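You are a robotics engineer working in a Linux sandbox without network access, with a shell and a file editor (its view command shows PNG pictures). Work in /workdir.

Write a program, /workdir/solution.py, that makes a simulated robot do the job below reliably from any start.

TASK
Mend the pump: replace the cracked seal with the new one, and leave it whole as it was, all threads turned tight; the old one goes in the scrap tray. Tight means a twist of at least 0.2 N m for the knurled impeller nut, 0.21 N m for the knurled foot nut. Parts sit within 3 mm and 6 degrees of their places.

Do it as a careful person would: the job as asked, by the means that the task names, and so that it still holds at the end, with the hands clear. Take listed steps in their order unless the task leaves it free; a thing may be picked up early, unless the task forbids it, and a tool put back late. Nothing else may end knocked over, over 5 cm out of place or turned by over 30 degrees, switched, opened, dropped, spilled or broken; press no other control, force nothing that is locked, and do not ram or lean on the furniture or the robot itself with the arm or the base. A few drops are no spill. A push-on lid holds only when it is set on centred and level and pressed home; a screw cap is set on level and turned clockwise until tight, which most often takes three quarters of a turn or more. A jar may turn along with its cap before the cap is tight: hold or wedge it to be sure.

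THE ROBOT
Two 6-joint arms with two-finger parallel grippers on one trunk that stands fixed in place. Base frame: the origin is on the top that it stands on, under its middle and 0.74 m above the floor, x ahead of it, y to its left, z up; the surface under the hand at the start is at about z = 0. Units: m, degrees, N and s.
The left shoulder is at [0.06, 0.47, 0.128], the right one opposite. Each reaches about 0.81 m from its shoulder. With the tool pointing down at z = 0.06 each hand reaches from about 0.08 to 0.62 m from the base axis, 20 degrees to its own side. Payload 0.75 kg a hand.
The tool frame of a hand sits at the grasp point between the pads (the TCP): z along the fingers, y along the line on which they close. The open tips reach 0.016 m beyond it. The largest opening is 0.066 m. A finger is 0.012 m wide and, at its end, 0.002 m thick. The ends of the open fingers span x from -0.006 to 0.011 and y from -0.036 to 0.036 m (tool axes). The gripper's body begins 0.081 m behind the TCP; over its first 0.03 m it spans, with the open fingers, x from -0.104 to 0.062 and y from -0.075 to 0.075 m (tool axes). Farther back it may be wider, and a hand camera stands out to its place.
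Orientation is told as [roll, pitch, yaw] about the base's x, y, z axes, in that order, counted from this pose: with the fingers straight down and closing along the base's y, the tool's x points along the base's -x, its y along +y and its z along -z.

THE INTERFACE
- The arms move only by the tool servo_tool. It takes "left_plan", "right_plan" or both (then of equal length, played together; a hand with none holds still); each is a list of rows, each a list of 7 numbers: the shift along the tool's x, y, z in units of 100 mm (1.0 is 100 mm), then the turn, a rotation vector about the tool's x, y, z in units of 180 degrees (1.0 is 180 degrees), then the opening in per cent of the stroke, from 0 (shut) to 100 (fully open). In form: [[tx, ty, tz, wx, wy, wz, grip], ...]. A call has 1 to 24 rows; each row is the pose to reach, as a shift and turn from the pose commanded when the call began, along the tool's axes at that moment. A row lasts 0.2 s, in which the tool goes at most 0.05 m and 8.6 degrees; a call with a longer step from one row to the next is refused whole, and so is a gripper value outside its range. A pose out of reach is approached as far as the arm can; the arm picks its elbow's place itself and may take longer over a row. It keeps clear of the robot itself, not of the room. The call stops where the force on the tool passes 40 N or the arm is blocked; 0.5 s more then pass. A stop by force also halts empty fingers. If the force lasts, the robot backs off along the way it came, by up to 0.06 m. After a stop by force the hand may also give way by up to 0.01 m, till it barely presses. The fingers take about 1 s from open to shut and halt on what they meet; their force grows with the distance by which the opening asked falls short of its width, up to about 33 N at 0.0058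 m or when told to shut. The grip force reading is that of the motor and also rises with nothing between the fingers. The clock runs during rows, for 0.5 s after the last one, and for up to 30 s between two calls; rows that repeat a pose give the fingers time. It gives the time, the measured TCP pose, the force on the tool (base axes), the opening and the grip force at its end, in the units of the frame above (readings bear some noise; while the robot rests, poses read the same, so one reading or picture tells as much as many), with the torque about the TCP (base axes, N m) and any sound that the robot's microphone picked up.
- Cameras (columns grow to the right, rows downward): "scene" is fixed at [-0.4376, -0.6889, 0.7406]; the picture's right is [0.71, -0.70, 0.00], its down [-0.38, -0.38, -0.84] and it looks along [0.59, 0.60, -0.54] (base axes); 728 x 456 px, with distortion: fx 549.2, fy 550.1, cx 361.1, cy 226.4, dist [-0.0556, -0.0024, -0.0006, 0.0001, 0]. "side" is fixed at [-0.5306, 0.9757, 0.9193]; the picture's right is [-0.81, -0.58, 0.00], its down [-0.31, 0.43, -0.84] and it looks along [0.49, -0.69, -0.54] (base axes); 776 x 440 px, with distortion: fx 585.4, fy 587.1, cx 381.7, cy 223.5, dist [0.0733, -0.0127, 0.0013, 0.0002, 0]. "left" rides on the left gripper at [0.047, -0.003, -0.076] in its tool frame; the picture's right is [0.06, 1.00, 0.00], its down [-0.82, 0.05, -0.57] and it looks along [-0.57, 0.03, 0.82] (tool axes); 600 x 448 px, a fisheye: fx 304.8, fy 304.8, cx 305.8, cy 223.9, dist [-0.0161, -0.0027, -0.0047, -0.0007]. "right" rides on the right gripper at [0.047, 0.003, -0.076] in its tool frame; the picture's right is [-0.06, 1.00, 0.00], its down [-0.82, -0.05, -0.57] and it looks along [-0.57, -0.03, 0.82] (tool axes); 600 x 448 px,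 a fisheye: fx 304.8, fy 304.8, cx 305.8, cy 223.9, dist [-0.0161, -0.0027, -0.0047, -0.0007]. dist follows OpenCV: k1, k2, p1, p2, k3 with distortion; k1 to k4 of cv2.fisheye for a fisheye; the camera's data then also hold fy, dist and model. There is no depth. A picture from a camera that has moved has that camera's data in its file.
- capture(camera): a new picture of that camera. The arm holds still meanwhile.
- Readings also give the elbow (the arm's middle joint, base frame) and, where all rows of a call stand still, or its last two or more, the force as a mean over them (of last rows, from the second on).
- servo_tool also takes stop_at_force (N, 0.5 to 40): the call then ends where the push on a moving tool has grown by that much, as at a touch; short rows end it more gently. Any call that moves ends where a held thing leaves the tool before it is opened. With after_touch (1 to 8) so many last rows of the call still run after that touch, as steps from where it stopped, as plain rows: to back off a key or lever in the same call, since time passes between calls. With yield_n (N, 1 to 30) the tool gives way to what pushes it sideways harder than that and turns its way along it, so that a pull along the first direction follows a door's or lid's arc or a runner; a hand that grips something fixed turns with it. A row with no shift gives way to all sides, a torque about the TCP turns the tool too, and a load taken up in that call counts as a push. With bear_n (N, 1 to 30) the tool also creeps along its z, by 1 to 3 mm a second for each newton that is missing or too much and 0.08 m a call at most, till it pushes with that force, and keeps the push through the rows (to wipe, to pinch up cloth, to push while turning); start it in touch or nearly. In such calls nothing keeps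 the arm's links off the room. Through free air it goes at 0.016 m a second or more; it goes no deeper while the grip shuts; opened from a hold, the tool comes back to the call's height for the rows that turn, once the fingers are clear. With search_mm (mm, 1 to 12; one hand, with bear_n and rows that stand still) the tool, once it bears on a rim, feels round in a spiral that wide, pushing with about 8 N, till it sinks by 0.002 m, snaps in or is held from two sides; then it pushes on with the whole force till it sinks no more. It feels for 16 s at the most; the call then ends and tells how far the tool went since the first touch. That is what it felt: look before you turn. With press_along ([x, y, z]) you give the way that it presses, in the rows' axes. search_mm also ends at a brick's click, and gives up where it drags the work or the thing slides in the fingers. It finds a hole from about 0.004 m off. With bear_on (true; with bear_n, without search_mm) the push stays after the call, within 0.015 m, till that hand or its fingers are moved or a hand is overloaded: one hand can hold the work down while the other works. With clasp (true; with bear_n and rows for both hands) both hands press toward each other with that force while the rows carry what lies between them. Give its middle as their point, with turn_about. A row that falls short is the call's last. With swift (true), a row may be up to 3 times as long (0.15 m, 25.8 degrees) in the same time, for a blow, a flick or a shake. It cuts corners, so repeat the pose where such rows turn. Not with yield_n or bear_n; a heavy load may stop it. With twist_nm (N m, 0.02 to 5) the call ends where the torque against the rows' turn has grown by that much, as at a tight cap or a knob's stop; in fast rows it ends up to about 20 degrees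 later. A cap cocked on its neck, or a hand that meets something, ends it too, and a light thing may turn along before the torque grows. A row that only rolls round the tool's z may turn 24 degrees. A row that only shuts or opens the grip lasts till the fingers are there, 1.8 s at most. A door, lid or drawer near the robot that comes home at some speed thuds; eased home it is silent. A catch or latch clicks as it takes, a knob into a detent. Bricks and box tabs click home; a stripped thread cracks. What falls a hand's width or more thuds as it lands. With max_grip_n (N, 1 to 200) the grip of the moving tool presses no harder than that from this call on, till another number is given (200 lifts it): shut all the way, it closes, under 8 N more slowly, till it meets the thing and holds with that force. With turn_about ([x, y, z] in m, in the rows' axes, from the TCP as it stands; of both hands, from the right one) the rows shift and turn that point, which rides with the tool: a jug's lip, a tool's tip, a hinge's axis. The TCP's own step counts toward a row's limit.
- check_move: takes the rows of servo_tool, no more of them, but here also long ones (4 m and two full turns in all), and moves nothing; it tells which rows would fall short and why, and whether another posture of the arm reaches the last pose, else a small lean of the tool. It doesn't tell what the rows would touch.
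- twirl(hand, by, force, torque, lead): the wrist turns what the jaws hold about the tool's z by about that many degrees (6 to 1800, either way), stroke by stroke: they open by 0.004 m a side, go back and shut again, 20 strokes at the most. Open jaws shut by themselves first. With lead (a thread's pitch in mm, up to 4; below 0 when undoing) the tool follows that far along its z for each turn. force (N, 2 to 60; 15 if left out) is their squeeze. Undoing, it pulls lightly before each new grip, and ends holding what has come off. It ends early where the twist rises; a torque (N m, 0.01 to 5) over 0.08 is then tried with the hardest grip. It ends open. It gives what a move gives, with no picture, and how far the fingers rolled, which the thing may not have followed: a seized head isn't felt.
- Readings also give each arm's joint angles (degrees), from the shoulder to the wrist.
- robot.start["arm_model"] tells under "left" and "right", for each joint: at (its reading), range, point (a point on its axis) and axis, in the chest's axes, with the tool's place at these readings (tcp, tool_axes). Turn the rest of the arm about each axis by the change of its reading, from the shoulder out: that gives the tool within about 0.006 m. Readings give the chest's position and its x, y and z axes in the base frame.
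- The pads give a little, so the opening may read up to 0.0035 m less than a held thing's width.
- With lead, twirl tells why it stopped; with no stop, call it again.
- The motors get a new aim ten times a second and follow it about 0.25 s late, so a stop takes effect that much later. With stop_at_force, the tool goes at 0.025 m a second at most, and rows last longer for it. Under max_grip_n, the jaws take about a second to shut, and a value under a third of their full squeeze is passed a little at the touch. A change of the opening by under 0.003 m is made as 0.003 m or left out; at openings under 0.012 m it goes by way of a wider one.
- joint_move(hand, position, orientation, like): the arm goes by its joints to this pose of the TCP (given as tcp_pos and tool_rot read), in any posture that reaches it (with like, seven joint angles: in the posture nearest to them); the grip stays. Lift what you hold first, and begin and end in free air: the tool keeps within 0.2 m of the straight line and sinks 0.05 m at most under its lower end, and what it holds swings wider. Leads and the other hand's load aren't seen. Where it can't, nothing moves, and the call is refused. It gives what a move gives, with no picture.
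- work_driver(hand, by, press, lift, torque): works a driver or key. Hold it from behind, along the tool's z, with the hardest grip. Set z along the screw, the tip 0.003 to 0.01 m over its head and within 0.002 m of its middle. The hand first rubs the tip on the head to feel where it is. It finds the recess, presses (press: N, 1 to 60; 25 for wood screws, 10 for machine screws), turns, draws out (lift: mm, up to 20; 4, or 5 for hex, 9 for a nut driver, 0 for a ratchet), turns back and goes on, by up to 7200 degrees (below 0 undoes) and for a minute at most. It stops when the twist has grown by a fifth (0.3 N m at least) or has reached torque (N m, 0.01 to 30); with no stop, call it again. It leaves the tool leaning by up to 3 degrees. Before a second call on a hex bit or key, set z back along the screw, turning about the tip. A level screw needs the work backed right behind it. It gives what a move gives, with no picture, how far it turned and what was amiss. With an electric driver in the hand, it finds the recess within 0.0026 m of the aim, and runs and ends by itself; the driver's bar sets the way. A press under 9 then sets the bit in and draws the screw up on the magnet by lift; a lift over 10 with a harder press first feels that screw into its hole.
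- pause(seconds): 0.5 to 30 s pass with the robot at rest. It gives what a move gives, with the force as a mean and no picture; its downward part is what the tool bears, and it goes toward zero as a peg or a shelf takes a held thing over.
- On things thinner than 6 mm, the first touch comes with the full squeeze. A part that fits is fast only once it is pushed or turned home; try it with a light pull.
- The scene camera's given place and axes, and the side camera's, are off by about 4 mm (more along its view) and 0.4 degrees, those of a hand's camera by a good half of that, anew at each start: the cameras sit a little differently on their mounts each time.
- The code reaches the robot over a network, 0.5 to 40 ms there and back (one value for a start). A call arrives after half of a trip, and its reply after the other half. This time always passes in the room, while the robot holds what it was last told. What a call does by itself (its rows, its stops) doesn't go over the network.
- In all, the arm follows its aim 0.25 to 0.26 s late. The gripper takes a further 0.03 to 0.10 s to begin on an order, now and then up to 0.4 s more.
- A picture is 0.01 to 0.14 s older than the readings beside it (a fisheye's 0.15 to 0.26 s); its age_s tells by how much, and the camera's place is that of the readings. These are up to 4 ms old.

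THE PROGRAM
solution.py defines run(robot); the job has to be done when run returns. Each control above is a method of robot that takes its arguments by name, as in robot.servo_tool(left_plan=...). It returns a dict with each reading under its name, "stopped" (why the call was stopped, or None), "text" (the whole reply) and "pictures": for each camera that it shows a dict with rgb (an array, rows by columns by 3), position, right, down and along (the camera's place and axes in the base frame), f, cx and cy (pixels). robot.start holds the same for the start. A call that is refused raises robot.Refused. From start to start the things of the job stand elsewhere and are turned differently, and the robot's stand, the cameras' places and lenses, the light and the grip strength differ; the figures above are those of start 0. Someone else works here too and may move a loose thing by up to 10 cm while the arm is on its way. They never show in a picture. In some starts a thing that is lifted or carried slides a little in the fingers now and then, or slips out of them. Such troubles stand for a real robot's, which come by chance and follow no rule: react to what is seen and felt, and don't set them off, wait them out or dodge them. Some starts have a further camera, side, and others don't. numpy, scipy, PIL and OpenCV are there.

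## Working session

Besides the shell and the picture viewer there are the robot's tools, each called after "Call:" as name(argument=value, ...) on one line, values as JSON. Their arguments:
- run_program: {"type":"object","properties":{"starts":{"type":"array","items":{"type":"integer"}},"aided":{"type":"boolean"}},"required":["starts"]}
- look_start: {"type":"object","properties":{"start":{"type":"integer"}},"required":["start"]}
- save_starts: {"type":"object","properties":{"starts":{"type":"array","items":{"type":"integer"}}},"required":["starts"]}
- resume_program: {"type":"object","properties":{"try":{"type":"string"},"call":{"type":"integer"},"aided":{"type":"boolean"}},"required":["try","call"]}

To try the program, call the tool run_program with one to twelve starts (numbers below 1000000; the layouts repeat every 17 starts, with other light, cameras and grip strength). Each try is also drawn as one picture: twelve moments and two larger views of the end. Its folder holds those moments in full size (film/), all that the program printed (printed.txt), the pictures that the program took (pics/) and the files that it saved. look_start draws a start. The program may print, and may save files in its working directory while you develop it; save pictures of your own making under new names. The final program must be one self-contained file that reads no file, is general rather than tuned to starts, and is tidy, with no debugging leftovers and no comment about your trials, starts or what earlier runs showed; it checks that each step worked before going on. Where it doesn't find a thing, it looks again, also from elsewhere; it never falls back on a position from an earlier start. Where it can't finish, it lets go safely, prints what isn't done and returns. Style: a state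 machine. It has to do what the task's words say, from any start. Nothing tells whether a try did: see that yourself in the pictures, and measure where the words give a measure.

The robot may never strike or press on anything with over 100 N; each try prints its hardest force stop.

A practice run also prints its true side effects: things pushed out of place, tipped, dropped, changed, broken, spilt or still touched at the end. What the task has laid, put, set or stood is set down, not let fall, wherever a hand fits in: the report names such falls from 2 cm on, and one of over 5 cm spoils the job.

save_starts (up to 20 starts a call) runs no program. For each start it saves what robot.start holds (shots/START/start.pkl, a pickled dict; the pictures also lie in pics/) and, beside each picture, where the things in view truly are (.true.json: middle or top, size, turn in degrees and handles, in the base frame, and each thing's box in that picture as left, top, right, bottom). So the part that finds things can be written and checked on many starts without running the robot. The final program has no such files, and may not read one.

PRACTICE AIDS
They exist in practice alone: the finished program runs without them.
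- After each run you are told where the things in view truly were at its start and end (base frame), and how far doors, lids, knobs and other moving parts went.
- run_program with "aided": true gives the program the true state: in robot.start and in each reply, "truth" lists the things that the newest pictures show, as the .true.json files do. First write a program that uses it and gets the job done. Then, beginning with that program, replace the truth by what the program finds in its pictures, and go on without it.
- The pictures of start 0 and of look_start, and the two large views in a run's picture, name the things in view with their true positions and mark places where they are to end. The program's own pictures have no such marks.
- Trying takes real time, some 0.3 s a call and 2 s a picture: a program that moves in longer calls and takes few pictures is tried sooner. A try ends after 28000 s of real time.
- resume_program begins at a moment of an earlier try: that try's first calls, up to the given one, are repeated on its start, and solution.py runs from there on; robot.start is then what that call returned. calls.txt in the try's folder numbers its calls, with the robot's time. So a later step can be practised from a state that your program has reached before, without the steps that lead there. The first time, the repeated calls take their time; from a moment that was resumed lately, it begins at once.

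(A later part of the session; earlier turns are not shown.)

```bash
cd /workdir && cat src/10_geometry.py src/15_parts.py src/20_vision.py
```

```text
from collections import Counter
from contextlib import suppress
from dataclasses import dataclass, field, replace
from enum import Enum, auto
from functools import cached_property
from itertools import chain, islice, product

import cv2
import numpy as np
from scipy.spatial.distance import cdist
from scipy.spatial.transform import Rotation

MM = 0.001
DEG = np.pi / 180
DOWN = np.diag([-1.0, 1.0, -1.0])


# ---------------------------------------------------------------- poses

def rotation(vector):
    return cv2.Rodrigues(np.array(vector, float))[0]


def rotation_vector(matrix):
    return Rotation.from_matrix(matrix).as_rotvec()


def pose(turn=np.eye(3), place=(0, 0, 0)):
    result = np.eye(4)
    result[:3, :3], result[:3, 3] = turn, place
    return result


def shift(x=0.0, y=0.0, z=0.0):
    return pose(place=(x, y, z))


def upright(place, yaw=0.0):
    return pose(rotation((0, 0, yaw)), place)


def pointing_down(place, yaw, pitch=0.0):
    """Tool pose with the fingers down, leaning by pitch about the line on which they close."""
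    return pose(rotation((0, 0, yaw)) @ rotation((0, pitch, 0)) @ DOWN, place)


def inverse(frame):
    return pose(frame[:3, :3].T, -frame[:3, :3].T @ frame[:3, 3])


def carry(frame, points):
    return np.asarray(points, float) @ frame[:3, :3].T + frame[:3, 3]


def from_twist(twist):
    return pose(rotation(twist[3:]), twist[:3])


def to_twist(frame):
    return np.r_[frame[:3, 3], rotation_vector(frame[:3, :3])]


def difference(goal, now):
    """Shift and turn, in world axes, that take one pose to another."""
    return np.r_[goal[:3, 3] - now[:3, 3], rotation_vector(goal[:3, :3] @ now[:3, :3].T)]


def yaw_of(frame):
    """Heading of a frame's y axis, which is level in upright things and in a leaning tool alike."""
    return np.arctan2(-frame[0, 1], frame[1, 1])


def tilt_of(frame):
    """How far a frame's z axis is from pointing up."""
    return np.arccos(np.clip(frame[2, 2], -1, 1))


def pitch_of(tool):
    """How far a tool leans about the line on which its fingers close."""
    fingers = rotation((0, 0, -yaw_of(tool))) @ tool[:3, 2]
    return np.arctan2(-fingers[0], -fingers[2])


def wrap(angle, period=2 * np.pi):
    return (angle + period / 2) % period - period / 2


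def spread(millimetres, degrees):
    """Covariance of a twist from its standard deviations."""
    return np.diag(np.r_[np.ones(3) * millimetres * MM, np.ones(3) * degrees * DEG] ** 2 + 1e-14)


def slope(function, size, step=1e-5):
    """Value and Jacobian of a function at zero."""
    value = function(np.zeros(size))
    return value, np.stack([(function(axis * step) - value) / step for axis in np.eye(size)], -1)


# ---------------------------------------------------------------- models

class Shape:
    """Model of a thing in millimetres: solids that hide what is behind them, and edges that show.

    tubes: (x, y, z0, z1, radius, bore); boxes: (x0, x1, y0, y1, z0, z1); rings: (x, y, z, radius);
    lines: (from, to); flanks: (x, y, z0, z1, radius), the outline of a round side.
    """

    def __init__(self, tubes=(), boxes=(), rings=(), lines=(), flanks=(), pitch=3.0):
        self.tubes = np.reshape(tubes, (-1, 6)) * MM
        self.boxes = np.reshape(boxes, (-1, 6)) * MM
        self.flanks = np.reshape(flanks, (-1, 5)) * MM
        points, tangents = [np.zeros((0, 3))], [np.zeros((0, 3))]
        for x, y, z, radius in rings:
            count = int(round(26 * np.sqrt(radius) / pitch))
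            angle = (np.arange(count) + 0.5) * 2 * np.pi / count
            points.append(np.c_[x + radius * np.cos(angle), y + radius * np.sin(angle), np.full(count, z)])
            tangents.append(np.c_[-np.sin(angle), np.cos(angle), np.zeros(count)])
        for first, last in lines:
            span = np.subtract(last, first)
            count = max(2, int(round(5 * np.sqrt(np.linalg.norm(span)) / pitch)))
            points.append(first + np.outer((np.arange(count) + 0.5) / count, span))
            tangents.append(np.tile(span / np.linalg.norm(span), (count, 1)))
        self.points, self.tangents = np.vstack(points) * MM, np.vstack(tangents)

    def edges(self, eye):
        points, tangents = [self.points], [self.tangents]
        for x, y, z0, z1, radius in self.flanks:
            away = eye[:2] - (x, y)
            half = np.arccos(min(radius / np.linalg.norm(away), 1.0))
            for angle in np.arctan2(away[1], away[0]) + np.array([-half, half]):
                points.append([(x + radius * np.cos(angle), y + radius * np.sin(angle), z)
                               for z in np.linspace(z0, z1, 6)[1:-1]])
                tangents.append([(0, 0, 1)] * 4)
        return np.vstack(points), np.vstack(tangents)

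    def hides(self, eye, points, skin=0.4 * MM):
        hidden = np.zeros(len(points), bool)
        span = np.vstack([points, eye])
        if np.any(span.max(0) < self.bounds[0]) or np.any(span.min(0) > self.bounds[1]):
            return hidden
        sight = np.where(np.abs(points - eye) < 1e-9, 1e-9, points - eye)
        for x, y, z0, z1, radius, bore in self.tubes:
            ends = (np.array([[z0 + skin], [z1 - skin]]) - eye[2]) / sight[:, 2]
            enter, leave = np.maximum(ends.min(0), 0), np.minimum(ends.max(0), 1)
            away = eye[:2] - (x, y)
            nearest = np.clip(-(sight[:, :2] @ away) / (sight[:, :2] ** 2).sum(1), enter, leave)
            off = np.linalg.norm(away + sight[:, :2] * np.stack([nearest, enter, leave])[..., None], axis=2)
            hidden |= (leave > enter) & (off[0] < radius - skin) & (off.max(0) > (bore and bore + skin))
        for box in self.boxes:
            low, high = (box[::2] + skin - eye) / sight, (box[1::2] - skin - eye) / sight
            hidden |= np.minimum(np.maximum(low, high).min(1), 1) > np.maximum(np.minimum(low, high).max(1), 0)
        return hidden

    def distance(self, points):
        """How far each point is from the solids; below zero inside them."""
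        x, y, z0, z1, radius, bore = self.tubes.T
        off, height = np.hypot(points[:, :1] - x, points[:, 1:2] - y), points[:, 2:]
        tubes = np.stack([np.maximum(off - radius, np.where(bore > 0, bore - off, -1)),
                          np.maximum(z0 - height, height - z1), np.full(off.shape, -1.0)], -1)
        boxes = np.maximum(self.boxes[:, ::2] - points[:, None], points[:, None] - self.boxes[:, 1::2])
        beyond = np.concatenate([tubes, boxes], 1)
        return (np.linalg.norm(np.maximum(beyond, 0), axis=2) + np.minimum(beyond.max(2), 0)).min(1)

    @cached_property
    def bounds(self):
        """Lowest and highest corner of the box round the solids."""
        x, y, z0, z1, radius, _ = self.tubes.T
        corners = np.vstack([np.c_[x - radius, y - radius, z0], np.c_[x + radius, y + radius, z1],
                             self.boxes[:, ::2], self.boxes[:, 1::2]])
        return corners.min(0), corners.max(0)

    @cached_property
    def cloud(self):
        """Points on the round solids' rims and end faces, close enough that no pin passes between them."""
        points = []
        for x, y, z0, z1, radius, _ in self.tubes:
            for ring in np.arange(radius, 0, -0.014):
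                angles = np.linspace(0, 2 * np.pi, int(450 * ring) + 6, endpoint=False)
                points += [(x + ring * np.cos(angle), y + ring * np.sin(angle), z)
                           for angle in angles for z in ((z0, z1) if ring == radius else (z0,))]
        return np.array(points)


def room(balls, solids, enough=0.04):
    """Free space round each (x, y, z, radius) ball among (shape, pose) solids, counted up to enough."""
    free = np.full(len(balls), enough)
    for shape, place in solids:
        local = carry(inverse(place), balls[:, :3])
        low, high = shape.bounds
        near = np.maximum(low - local, local - high).max(1) - balls[:, 3] < enough
        if near.any():
            free[near] = np.minimum(free[near], shape.distance(local[near]) - balls[near, 3])
    return free


def as_balls(points, radius=0.0):
    return np.c_[points, np.full(len(points), radius)]


def arc(x, y, z, radius, first, last, pieces):
    angles = np.linspace(first, last, pieces + 1) * DEG
    corners = np.c_[x + radius * np.cos(angles), y + radius * np.sin(angles), np.full(pieces + 1, z)]
    return list(zip(corners, corners[1:]))


def rectangle(x, y, z):
    corners = [(x, y, z), (-x, y, z), (-x, -y, z), (x, -y, z)]
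    return list(zip(corners, corners[1:] + corners[:1]))


def ears(z, half_width, root, neck, back):
    """Outline of the two ears that go round the studs."""
    sides = [((x * half_width, y * root, z), (x * half_width, y * neck, z)) for x in (1, -1) for y in (1, -1)]
    return sides + arc(0, STUD, z, 11.2, -back, 180 + back, 7) + arc(0, -STUD, z, 11.2, 180 - back, 360 + back, 7)


STUD = 66
STUDS = (STUD, -STUD)
BODY = Shape(
    boxes=[(-70.5, 70.5, -85.5, 85.5, 0, 5.5), (50, 78, -13, 13, 95, 121), (-11, 11, -64, 64, 6, 55),
           (-11, 11, 46, 77, 112, 124), (-11, 11, -77, -46, 112, 124)],
    tubes=[(0, 0, 91.5, 124, 52, 44), (0, 0, 91, 96, 52, 0), (0, 0, 50, 91.5, 47.5, 0), (0, 0, 5, 50, 51, 0),
           (0, 0, 96, 145, 4.8, 0), *[(0, y, 124, 158, 3.6, 0) for y in STUDS]],
    lines=rectangle(70.5, 85.5, 0) + rectangle(70.5, 85.5, 5.5),
    rings=[(0, 0, 91.5, 52), *[(x, y, 7.5, 7) for x in (57.5, -57.5) for y in (72.5, -72.5)],
           *[(0, y, 158, 3.5) for y in STUDS]],
    flanks=[(0, 0, 92, 124, 52), (0, 0, 135, 145, 4), *[(0, y, 130, 158, 3.5) for y in STUDS]])
VOLUTE = Shape(rings=[(0, 0, 123.9, 52), (0, 0, 123.9, 43.9), (0, 0, 96, 43.8)], lines=ears(123.9, 11, 53, STUD, 0),
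               pitch=2.5)
LEAD = Shape(boxes=[(88, 121, -101, -60, 0, 24), (99, 109, -62, -28, 0, 14), (50, 92, -16, -3, 0, 26),
                    (86, 105, -32, -6, 0, 18)])
SEAL = Shape(tubes=[(0, 0, 0, 14, 15, 5.5)], rings=[(0, 0, z, radius) for z in (0, 13.8) for radius in (5.5, 15)],
             flanks=[(0, 0, 0, 14, 14.8)], pitch=2)
IMPELLER = Shape(tubes=[(0, 0, 0, 3.3, 38.2, 5.4), (0, 0, 0, 24, 11.3, 5.4)],
                 rings=[(0, 0, 3.2, 38.2), (0, 0, 24, 11.3), (0, 0, 24, 5.4)], flanks=[(0, 0, 12, 24, 11.3)], pitch=2)
IMPELLER_NUT = Shape(tubes=[(0, 0, 0, 13, 13.1, 0), (0, 0, 0, 14, 12.1, 0)],
                     rings=[(0, 0, 14, 12.1), (0, 0, 13, 13.1), (0, 0, 0, 13.1), (0, 0, 0, 4.8)],
                     flanks=[(0, 0, 0, 13, 13.1)], pitch=2)
PLATE = Shape(
    tubes=[(0, 0, 0, 6.1, 52, 16.8), (0, 0, 0, 20.2, 22.6, 16.8), *[(0, y, 0, 6.1, 11.2, 4.5) for y in STUDS]],
    boxes=[(-10.8, 10.8, 50, 61, 0, 6.1), (-10.8, 10.8, -61, -50, 0, 6.1)],
    rings=[(0, 0, 20.2, 22.6), (0, 0, 20.2, 16.8), *[(0, y, 6.1, 4.5) for y in STUDS]],
    lines=arc(0, 0, 6.1, 52.1, -75, 75, 16) + arc(0, 0, 6.1, 52.1, 105, 255, 16) + ears(6.1, 10.8, 53, STUD, 0))
SPACER = Shape(tubes=[(0, 0, 0, 14, 9.1, 5.2)], rings=[(0, 0, z, radius) for z in (0, 14.1) for radius in (5.2, 9.1)],
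               flanks=[(0, 0, 0, 14, 9.1)], pitch=2)
STRAINER = Shape(
    tubes=[(0, 0, 0, 24, 46, 0), (0, 0, 24, 40.6, 14.7, 0), *[(0, y, 14, 18.3, 11.2, 4.6) for y in STUDS]],
    boxes=[(-9, 9, 44, 61, 14, 18.3), (-9, 9, -61, -44, 14, 18.3)],
    rings=[(0, 0, 24, 46), (0, 0, 40.6, 14.7), (0, 0, 0, 45.9), *[(0, y, 18.3, 4.6) for y in STUDS]],
    lines=ears(18.3, 9.1, 48, 58, 30), flanks=[(0, 0, 25, 39, 14.7)])
FOOT_NUT = Shape(tubes=[(0, 0, 14, 26, 14, 0), (0, 0, 14, 27.3, 12.7, 0), (0, 0, 0, 14, 8.8, 0)],
                 rings=[(0, 0, 27.3, 12.7), (0, 0, 26, 14.05), (0, 0, 14, 14.05), (0, 0, 0, 8.8), (0, 0, 0, 4)],
                 flanks=[(0, 0, 0, 14, 8.8), (0, 0, 14, 26, 14)], pitch=2)
TRAY = Shape(boxes=[(-96, 96, -69, 69, 0, 8), (-96, 96, -69, -58, 0, 44), (-96, 96, 58, 69, 0, 44),
                    (-96, -85.4, -69, 69, 0, 44), (85.4, 96, -69, 69, 0, 44)],
             lines=rectangle(85.4, 58, 44) + rectangle(85.4, 58, 8) + rectangle(96, 68.8, 44), pitch=2)
LEAFLET_FOOT = Shape(boxes=[(-212, 212, -97, 97, 0, 4)])
LEAFLET_BOARD = Shape(boxes=[(-212, 212, 0, 304, -30, 0)], lines=[(np.add(a, (0, 152, 0)), np.add(b, (0, 152, 0)))
                                                                  for a, b in rectangle(211.5, 151.5, 0)], pitch=1.5)
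LEAFLET_LEAN = pose(rotation((60.3 * DEG, 0, 0)), (0, -0.095, 0.002))
LEAFLET_PRINT = (".+..................",
                 "....................",
                 ".+#+....+...........",
                 ".###..++++.+#+..+++.",
                 "..++.+++++.+++.++++.",
                 "..+.................",
                 "..#+...+...+#...++..",
                 ".+#+..+++..++...++..",
                 "....+...............",
                 "....##.......++#....",
                 "...+##+......###....",
                 "....+#.......###....")
ROBOT = [(Shape(tubes=[(0, 0, 0, 58, 52, 0), (0, 0, 0, 112, 44, 0)]), np.eye(4)),
         (Shape(tubes=[(0, 0, 0, 600, 24, 0)]), pose(rotation((0, -18 * DEG, 0)), (0.014, 0, 0.05))),
         *[(Shape(tubes=[(0, 0, 0, 25, 112, 0), (0, 0, 0, 160, 65, 0)], boxes=[(-220, 0, -55, 55, 0, 70)]),
            shift(0.06, y)) for y in (0.47, -0.47)]]

PUMP_MARKS = [*[(0, y, 170, "orange", 3) for y in STUDS], (70, 0, 110, "cyan", 1),
              *[(x, y, 110, "cyan", 0.7) for (x, y, _), _ in arc(0, 0, 0, 48, 22, 382, 8)],
              *[(x, y, 154, "dark", 0.5) for x in (24, -24) for y in (24, -24)], (104, -80, 15, "dark", 1.5)]
TRAY_MARKS = [*[(x, y, 25, "red", 1) for x in (-80, -40, 0, 40, 80) for y in (-55, 0, 55)],
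              *[(x, y, 25, "red", -0.7) for x in (-70, 0, 70) for y in (-88, 88)],
              *[(x, y, 25, "red", -0.7) for x in (-113, 113) for y in (-45, 0, 45)]]
LEAFLET_MARKS = [(*carry(LEAFLET_LEAN, ((column - 9.5) * 0.021, (11.5 - row) * 0.0252, 0)) / MM, "ink",
                  {".": -0.4, "+": 0.8, "#": 1.8}[ink])
                 for row, line in enumerate(LEAFLET_PRINT) for column, ink in enumerate(line)]


class Trouble(Exception):
    """A step did not go as it should."""


class Spot(Enum):
    PUMP = auto()
    BENCH = auto()
    HAND = auto()
    UNKNOWN = auto()


@dataclass(eq=False)
class Part:
    """A loose part of the pump; its pose is that of the middle of its foot."""
    name: str
    shape: Shape
    seat: np.ndarray     # its pose on the pump
    entry: float         # how far above the seat it meets its pin
    width: float         # the opening when it is held
    pinch: float         # the height at which it is held
    eared: bool = False
    tight: float = 0.0   # the twist that its thread needs
    plain: float = 0.6   # the share of its edges that shows when it is there
    rests: tuple = (0,)  # the tilts, in degrees, at which it can lie
    topple: float = 40   # the tilt, in degrees, from which it surely drops back on its foot
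    hues: tuple = (None,)  # the colours that it shows; None is grey
    spot: Spot = Spot.PUMP
    home: bool = True    # seated, and tight if it has a thread
    pose: np.ndarray = None
    hand_yaw: float = None                     # the heading, on the part, of the hand that last held it
    tried: list = field(default_factory=list)  # arms and tool poses that failed to take it or to set it down

    @property
    def height(self):
        return self.shape.bounds[1][2]

    @property
    def radius(self):
        return self.shape.bounds[1][:2].max()

    @property
    def solid(self):
        return self.shape, self.pose

    def middle(self, place):
        return carry(place, (0, 0, self.height / 2))

    def floor(self, place):
        return carry(place, self.shape.cloud)[:, 2].min()

    def lying(self, point, turn):
        """The pose, turned like this, with the part's middle over the point and its lowest edge level with it."""
        place = pose(turn[:3, :3])
        return shift(*point - np.r_[self.middle(place)[:2], self.floor(place)]) @ place

    def at_rest(self, place):
        """The pose to which the part drops from this one."""
        tilt, axis = tilt_of(place), np.cross((0, 0, 1), place[:3, 2]) + (0, 1e-9, 0)
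        rest = min(np.array(self.rests) * DEG, key=lambda rest: abs(rest - tilt))
        turn = rotation(axis / np.linalg.norm(axis) * (rest - tilt)) @ place[:3, :3]
        return self.lying(np.r_[self.middle(place)[:2], self.floor(place)], turn)

    def flipped(self, place):
        return place @ pose(DOWN, (0, 0, self.height))


def stack():
    """The pump's parts in the order in which they go on."""
    return [Part("new seal", SEAL, shift(z=0.096), 0.050, 0.0289, 0.009, rests=(0, 90, 180)),
            Part("impeller", IMPELLER, shift(z=0.110), 0.036, 0.0235, 0.021, hues=(44,)),
            Part("impeller nut", IMPELLER_NUT, shift(z=0.134), 0.012, 0.0245, 0.008, tight=0.2, plain=0.35,
                 rests=(0, 90, 180), topple=35),
            Part("suction plate", PLATE, shift(z=0.124), 0.034, 0.0451, 0.014, eared=True, hues=(197,)),
            *[Part("spacer", SPACER, shift(0, y * MM, 0.130), 0.028, 0.0166, 0.0085, rests=(0, 90), topple=28)
              for y in STUDS],
            Part("strainer", STRAINER, shift(z=0.130), 0.014, 0.0307, 0.0335, eared=True),
            *[Part("foot nut", FOOT_NUT, shift(0, y * MM, 0.148), 0.010, 0.026, 0.017, tight=0.21,
                   rests=(0, 70, 90, 180), topple=14, hues=(24,)) for y in STUDS]]


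# ---------------------------------------------------------------- seeing

BORDER = 120  # the farthest, in pixels, that an outline is slid over a picture


@dataclass
class Fit:
    """Where a model lies in a picture: the motion that puts it there, and how well the edges bear it out."""
    motion: np.ndarray
    twist: np.ndarray
    information: np.ndarray
    count: int
    support: float
    weakest: float  # the support of the edges that run the way which has the least


class View:
    """A picture with its lens, its camera's pose and a mask of the pixels that show the room."""

    def __init__(self, picture):
        self.rgb = picture["rgb"]
        self.focal = np.array([picture["f"], picture.get("fy", picture["f"])])
        self.centre = np.array([picture["cx"], picture["cy"]])
        self.dist = np.array(picture.get("dist", [0] * 5), float)
        self.fisheye = picture.get("model") == "fisheye"
        left, _, right = np.linalg.svd(np.c_[picture["right"], picture["down"], picture["along"]])
        self.pose = pose(left @ right, picture["position"])
        self.smooth = cv2.GaussianBlur(self.rgb.astype(np.float32), (0, 0), 0.7)
        self.clear = np.ones(self.rgb.shape[:2], np.uint8)
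        self.hand, self.opening = None, 0.0
        if self.fisheye:
            rows, columns = np.indices(self.clear.shape)
            self.clear[np.hypot(columns - self.centre[0], rows - self.centre[1]) > self.focal[0]] = 0
        wide = cv2.GaussianBlur(self.smooth, (0, 0), 1.1)
        gx, gy = cv2.Sobel(wide, cv2.CV_32F, 1, 0) / 8, cv2.Sobel(wide, cv2.CV_32F, 0, 1) / 8
        xx, xy, yy = (gx * gx).sum(2), (gx * gy).sum(2), (gy * gy).sum(2)
        grain = np.stack([xx - yy, 2 * xy]) / (xx + yy + 20)
        self.grain, self.busy = np.pad(grain, ((0, 0), (BORDER, BORDER), (BORDER, BORDER))), np.hypot(*grain)

    def _lens(self, rays):
        k = self.dist
        if self.fisheye:
            off = np.hypot(rays[..., 0], rays[..., 1]) + 1e-12
            angle = np.arctan2(off, rays[..., 2])
            a2 = np.minimum(angle ** 2, 1.7)
            return rays[..., :2] * (angle * (1 + a2 * (k[0] + a2 * (k[1] + a2 * (k[2] + a2 * k[3])))) / off)[..., None]
        depth = np.maximum(rays[..., 2], 1e-3)
        x, y = rays[..., 0] / depth, rays[..., 1] / depth
        r2 = np.minimum(x * x + y * y, 1.5)
        gain = 1 + r2 * (k[0] + r2 * (k[1] + r2 * k[4]))
        return np.stack([x * gain + 2 * k[2] * x * y + k[3] * (r2 + 2 * x * x),
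                         y * gain + 2 * k[3] * x * y + k[2] * (r2 + 2 * y * y)], -1)

    def project(self, points):
        return self._lens(carry(inverse(self.pose), points)) * self.focal + self.centre

    def rays(self, pixels):
        wanted = (np.asarray(pixels, float) - self.centre) / self.focal
        guess = wanted
        for _ in range(8):
            angle = np.linalg.norm(guess, axis=-1, keepdims=True) + 1e-12
            rays = np.concatenate([guess * np.sin(angle) / angle, np.cos(angle)] if self.fisheye
                                  else [guess, np.ones_like(angle)], -1)
            guess = guess + wanted - self._lens(rays)
        return rays / np.linalg.norm(rays, axis=-1, keepdims=True) @ self.pose[:3, :3].T

    def on_level(self, pixels, height):
        rays, eye = self.rays(pixels), self.pose[:3, 3]
        return eye + rays * ((height - eye[2]) / np.minimum(rays[..., 2], -1e-3))[..., None]

    def sample(self, image, pixels, border=cv2.BORDER_CONSTANT):
        grid = np.float32(pixels if pixels.ndim == 3 else pixels[None])
        values = cv2.remap(image, grid[..., 0], grid[..., 1], cv2.INTER_LINEAR, borderMode=border)
        return values if pixels.ndim == 3 else values[0]

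    def shows(self, points, solids=()):
        """Which points are in the picture and not behind a finger or one of the (shape, pose) solids."""
        flat = np.reshape(points, (-1, 3))
        column, row = np.round(self.project(flat)).astype(int).T
        height, width = self.clear.shape
        shown = (column > 2) & (column < width - 3) & (row > 2) & (row < height - 3)
        between = np.zeros(len(flat), bool)
        if self.hand is not None:
            between = np.abs(carry(inverse(self.hand), flat)[:, 1]) < self.opening / 2 + 1.2 * MM
        shown[shown] = (self.clear[row[shown], column[shown]] > 0) | between[shown]
        for shape, place in solids:
            back = inverse(place)
            shown[shown] = ~shape.hides(carry(back, self.pose[:3, 3]), carry(back, flat[shown]))
        return shown.reshape(np.shape(points)[:-1])

    def colour_at(self, points):
        return np.median(self.sample(self.smooth, self.project(points), cv2.BORDER_REPLICATE), 0)

    def likeness(self, look):
        """How much each pixel has one of the looks by which things are first found."""
        hue, saturation, value = cv2.split(cv2.cvtColor(self.smooth / 255, cv2.COLOR_RGB2HSV))
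        grey = self.smooth.mean(2) / 255
        if look == "ink":
            paper = cv2.morphologyEx(grey, cv2.MORPH_CLOSE, np.ones((61 if self.fisheye else 25,) * 2))
            ink = np.clip(1 - grey / (paper + 1e-3), 0, 0.5)
            strength = 2 * (ink - 0.12) * (paper > np.median(grey[self.clear > 0]))
        elif look == "dark":
            strength = np.clip(2.5 - 3 * value / np.median(value[self.clear > 0]), 0, 1)
        else:
            middle, width = {"orange": (24, 12), "cyan": (197, 14), "red": (0, 12)}[look]
            strength = (np.abs(wrap(hue - middle, 360)) < width) * np.clip(4 * saturation - 1.4, 0, 1) * (value > 0.12)
        return cv2.GaussianBlur(np.float32(strength * self.clear), (0, 0), 2.0 if self.fisheye else 1.0)

    def outline(self, things, others=()):
        """The edge points of (shape, pose) things that show, with their pixels and normals."""
        points, ahead = [], []
        for shape, place in things:
            local, tangents = shape.edges(carry(inverse(place), self.pose[:3, 3]))
            points.append(carry(place, local))
            ahead.append(carry(place, local + 0.1 * MM * tangents))
        points, ahead = np.vstack(points), np.vstack(ahead)
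        shown = self.shows(points, [*things, *others])
        pixels = self.project(points[shown])
        along = self.project(ahead[shown]) - pixels
        along /= np.linalg.norm(along, axis=1, keepdims=True) + 1e-12
        return points[shown], pixels, np.c_[along[:, 1], -along[:, 0]]

    def edges_near(self, pixels, normals, reach):
        """Offset along each normal to the likeliest edge within reach, and its weight."""
        steps = np.arange(-reach - 1, reach + 1.01, 0.5)
        across = pixels[:, None] + normals[:, None] * steps[:, None]
        along = np.c_[-normals[:, 1], normals[:, 0]][:, None]
        colour = sum(self.sample(self.smooth, across + side * along, cv2.BORDER_REPLICATE) for side in (-1.2, 0, 1.2))
        change = np.linalg.norm(colour[:, 2:] - colour[:, :-2], axis=2) / 3
        before, here, after, steps = change[:, :-2], change[:, 1:-1], change[:, 2:], steps[2:-2]
        peak = (here >= before) & (here > after) & (here > 3)
        score = peak * np.sqrt(np.minimum(here, 40)) * np.exp(-0.7 * (steps / reach) ** 2)
        best = np.arange(len(score)), score.argmax(1)
        fraction = (before - after)[best] / np.minimum((before - 2 * here + after)[best], -1e-6)
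        return steps[best[1]] + 0.25 * fraction * peak[best], peak[best] * np.minimum(here[best] / 15, 1)

    def _slide(self, pixels, normals, reach):
        """The best score of an outline against the picture's edges, shifted by up to reach pixels; and that shift."""
        reach = min(reach, BORDER)
        score = np.zeros((2 * reach + 1,) * 2, np.float32)
        bearings = np.float32(np.c_[normals[:, 0] ** 2 - normals[:, 1] ** 2, 2 * normals.prod(1)])
        for (column, row), (a, b) in zip(np.round(pixels).astype(int) + BORDER - reach, bearings):
            window = self.grain[:, row:row + 2 * reach + 1, column:column + 2 * reach + 1]
            score += window[0] * a + window[1] * b
        return score.max(), np.array(np.unravel_index(score.argmax(), score.shape))[::-1] - reach

    def agreement(self, thing, others, reach):
        """How well a (shape, pose) thing lines up with the edges when slid by up to reach; and that level shift."""
        points, pixels, normals = self.outline([thing], others)
        if len(points) < 20:
            return 0.0, np.eye(4)
        middle = points.mean(0)
        search = int(reach * self.focal[0] / np.linalg.norm(middle - self.pose[:3, 3])) + 1
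        score, slid = self._slide(pixels, normals, search)
        return score / (len(points) + 20), shift(*self.on_level(self.project(middle) + slid, middle[2]) - middle)

    def fit(self, things, frame, doubt, others=(), guesses=(np.zeros(6),), search=0):
        """Move the things rigidly, by a twist of frame with covariance doubt, onto the picture's edges.

        It begins from the best of the guessed twists, each slid over the picture by up to search pixels.
        """
        back, prior = inverse(frame), np.linalg.inv(doubt)

        def motion(twist):
            return frame @ from_twist(twist) @ back

        def outline(twist):
            points, pixels, normals = self.outline([(shape, motion(twist) @ at) for shape, at in things], others)
            return carry(inverse(motion(twist)), points), pixels, normals

        best, twist = -np.inf, np.zeros(6)
        for guess in guesses:
            points, pixels, normals = outline(guess)
            if len(points) < 8:
                continue
            score, slid = self._slide(pixels, normals, search)
            if score > best:
                best = score
                _, rate = slope(lambda step: self.project(carry(motion(guess + step), points)).mean(0), 6)
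                twist = guess + doubt @ rate.T @ np.linalg.solve(rate @ doubt @ rate.T + 0.01 * np.eye(2), slid)
        for reach in (7, 5, 3.5, 2.5, 2, 2):
            points, pixels, normals = outline(twist)
            if len(points) < 8:
                return Fit(np.eye(4), np.zeros(6), np.zeros((6, 6)), 0, 0.0, 0.0)
            offsets, strength = self.edges_near(pixels, normals, reach)
            found = pixels + normals * offsets[:, None]
            miss, rate = slope(lambda step: ((self.project(carry(motion(twist + step), points)) - found)
                                             * normals).sum(1), 6)
            step = np.zeros(6)
            for _ in range(4):
                weight = strength / (1 + ((miss + rate @ step) / (0.35 * reach)) ** 2) ** 2
                information = rate.T @ (rate * weight[:, None])
                step = -np.linalg.solve(information + prior, rate.T @ (weight * miss) + prior @ twist)
            twist = twist + step
        borne = normals[(np.abs(miss + rate @ step) < 1) & (strength > 0)]
        by_way = np.linalg.eigvals(np.linalg.pinv(normals.T @ normals) @ borne.T @ borne).real
        return Fit(motion(twist), twist, information, len(points), len(borne) / len(points), by_way.min())


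CELL = 0.005
PLAN = np.stack(np.meshgrid(np.arange(-0.2, 0.9, CELL), np.arange(-0.75, 0.75, CELL), indexing="ij"), -1)


def at_height(cells, height):
    return np.concatenate([cells, np.full((*cells.shape[:-1], 1), height)], -1)


def match(views, marks, allowed):
    """The upright pose, among the allowed cells of the plan, at which the views best show the marks; and its score.

    A mark is (x, y, z, look, weight). A score of 1 is all that one view can give.
    """
    looks = {look: [view.likeness(look) for view in views] for look in {mark[3] for mark in marks}}
    margin, maps = 50, {}
    for z, look in {mark[2:4] for mark in marks}:
        seen = sum(view.sample(image, view.project(at_height(PLAN, z * MM))) for view, image in zip(views, looks[look]))
        maps[z, look] = np.pad(seen, margin)
    best, found = -np.inf, None
    for yaw in np.arange(0, 360, 4) * DEG:
        steps = np.round(carry(upright((0, 0, 0), yaw), [mark[:3] for mark in marks])[:, :2] * MM / CELL).astype(int)
        score = np.zeros(PLAN.shape[:2], np.float32)
        for (i, j), (_, _, z, look, weight) in zip(steps + margin, marks):
            score += weight * maps[z, look][i:i + score.shape[0], j:j + score.shape[1]]
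        score[~allowed] = -np.inf
        if score.max() > best:
            best, found = score.max(), upright((*PLAN[np.unravel_index(score.argmax(), score.shape)], 0), yaw)
    return found, best / sum(max(mark[4], 0) for mark in marks)
```

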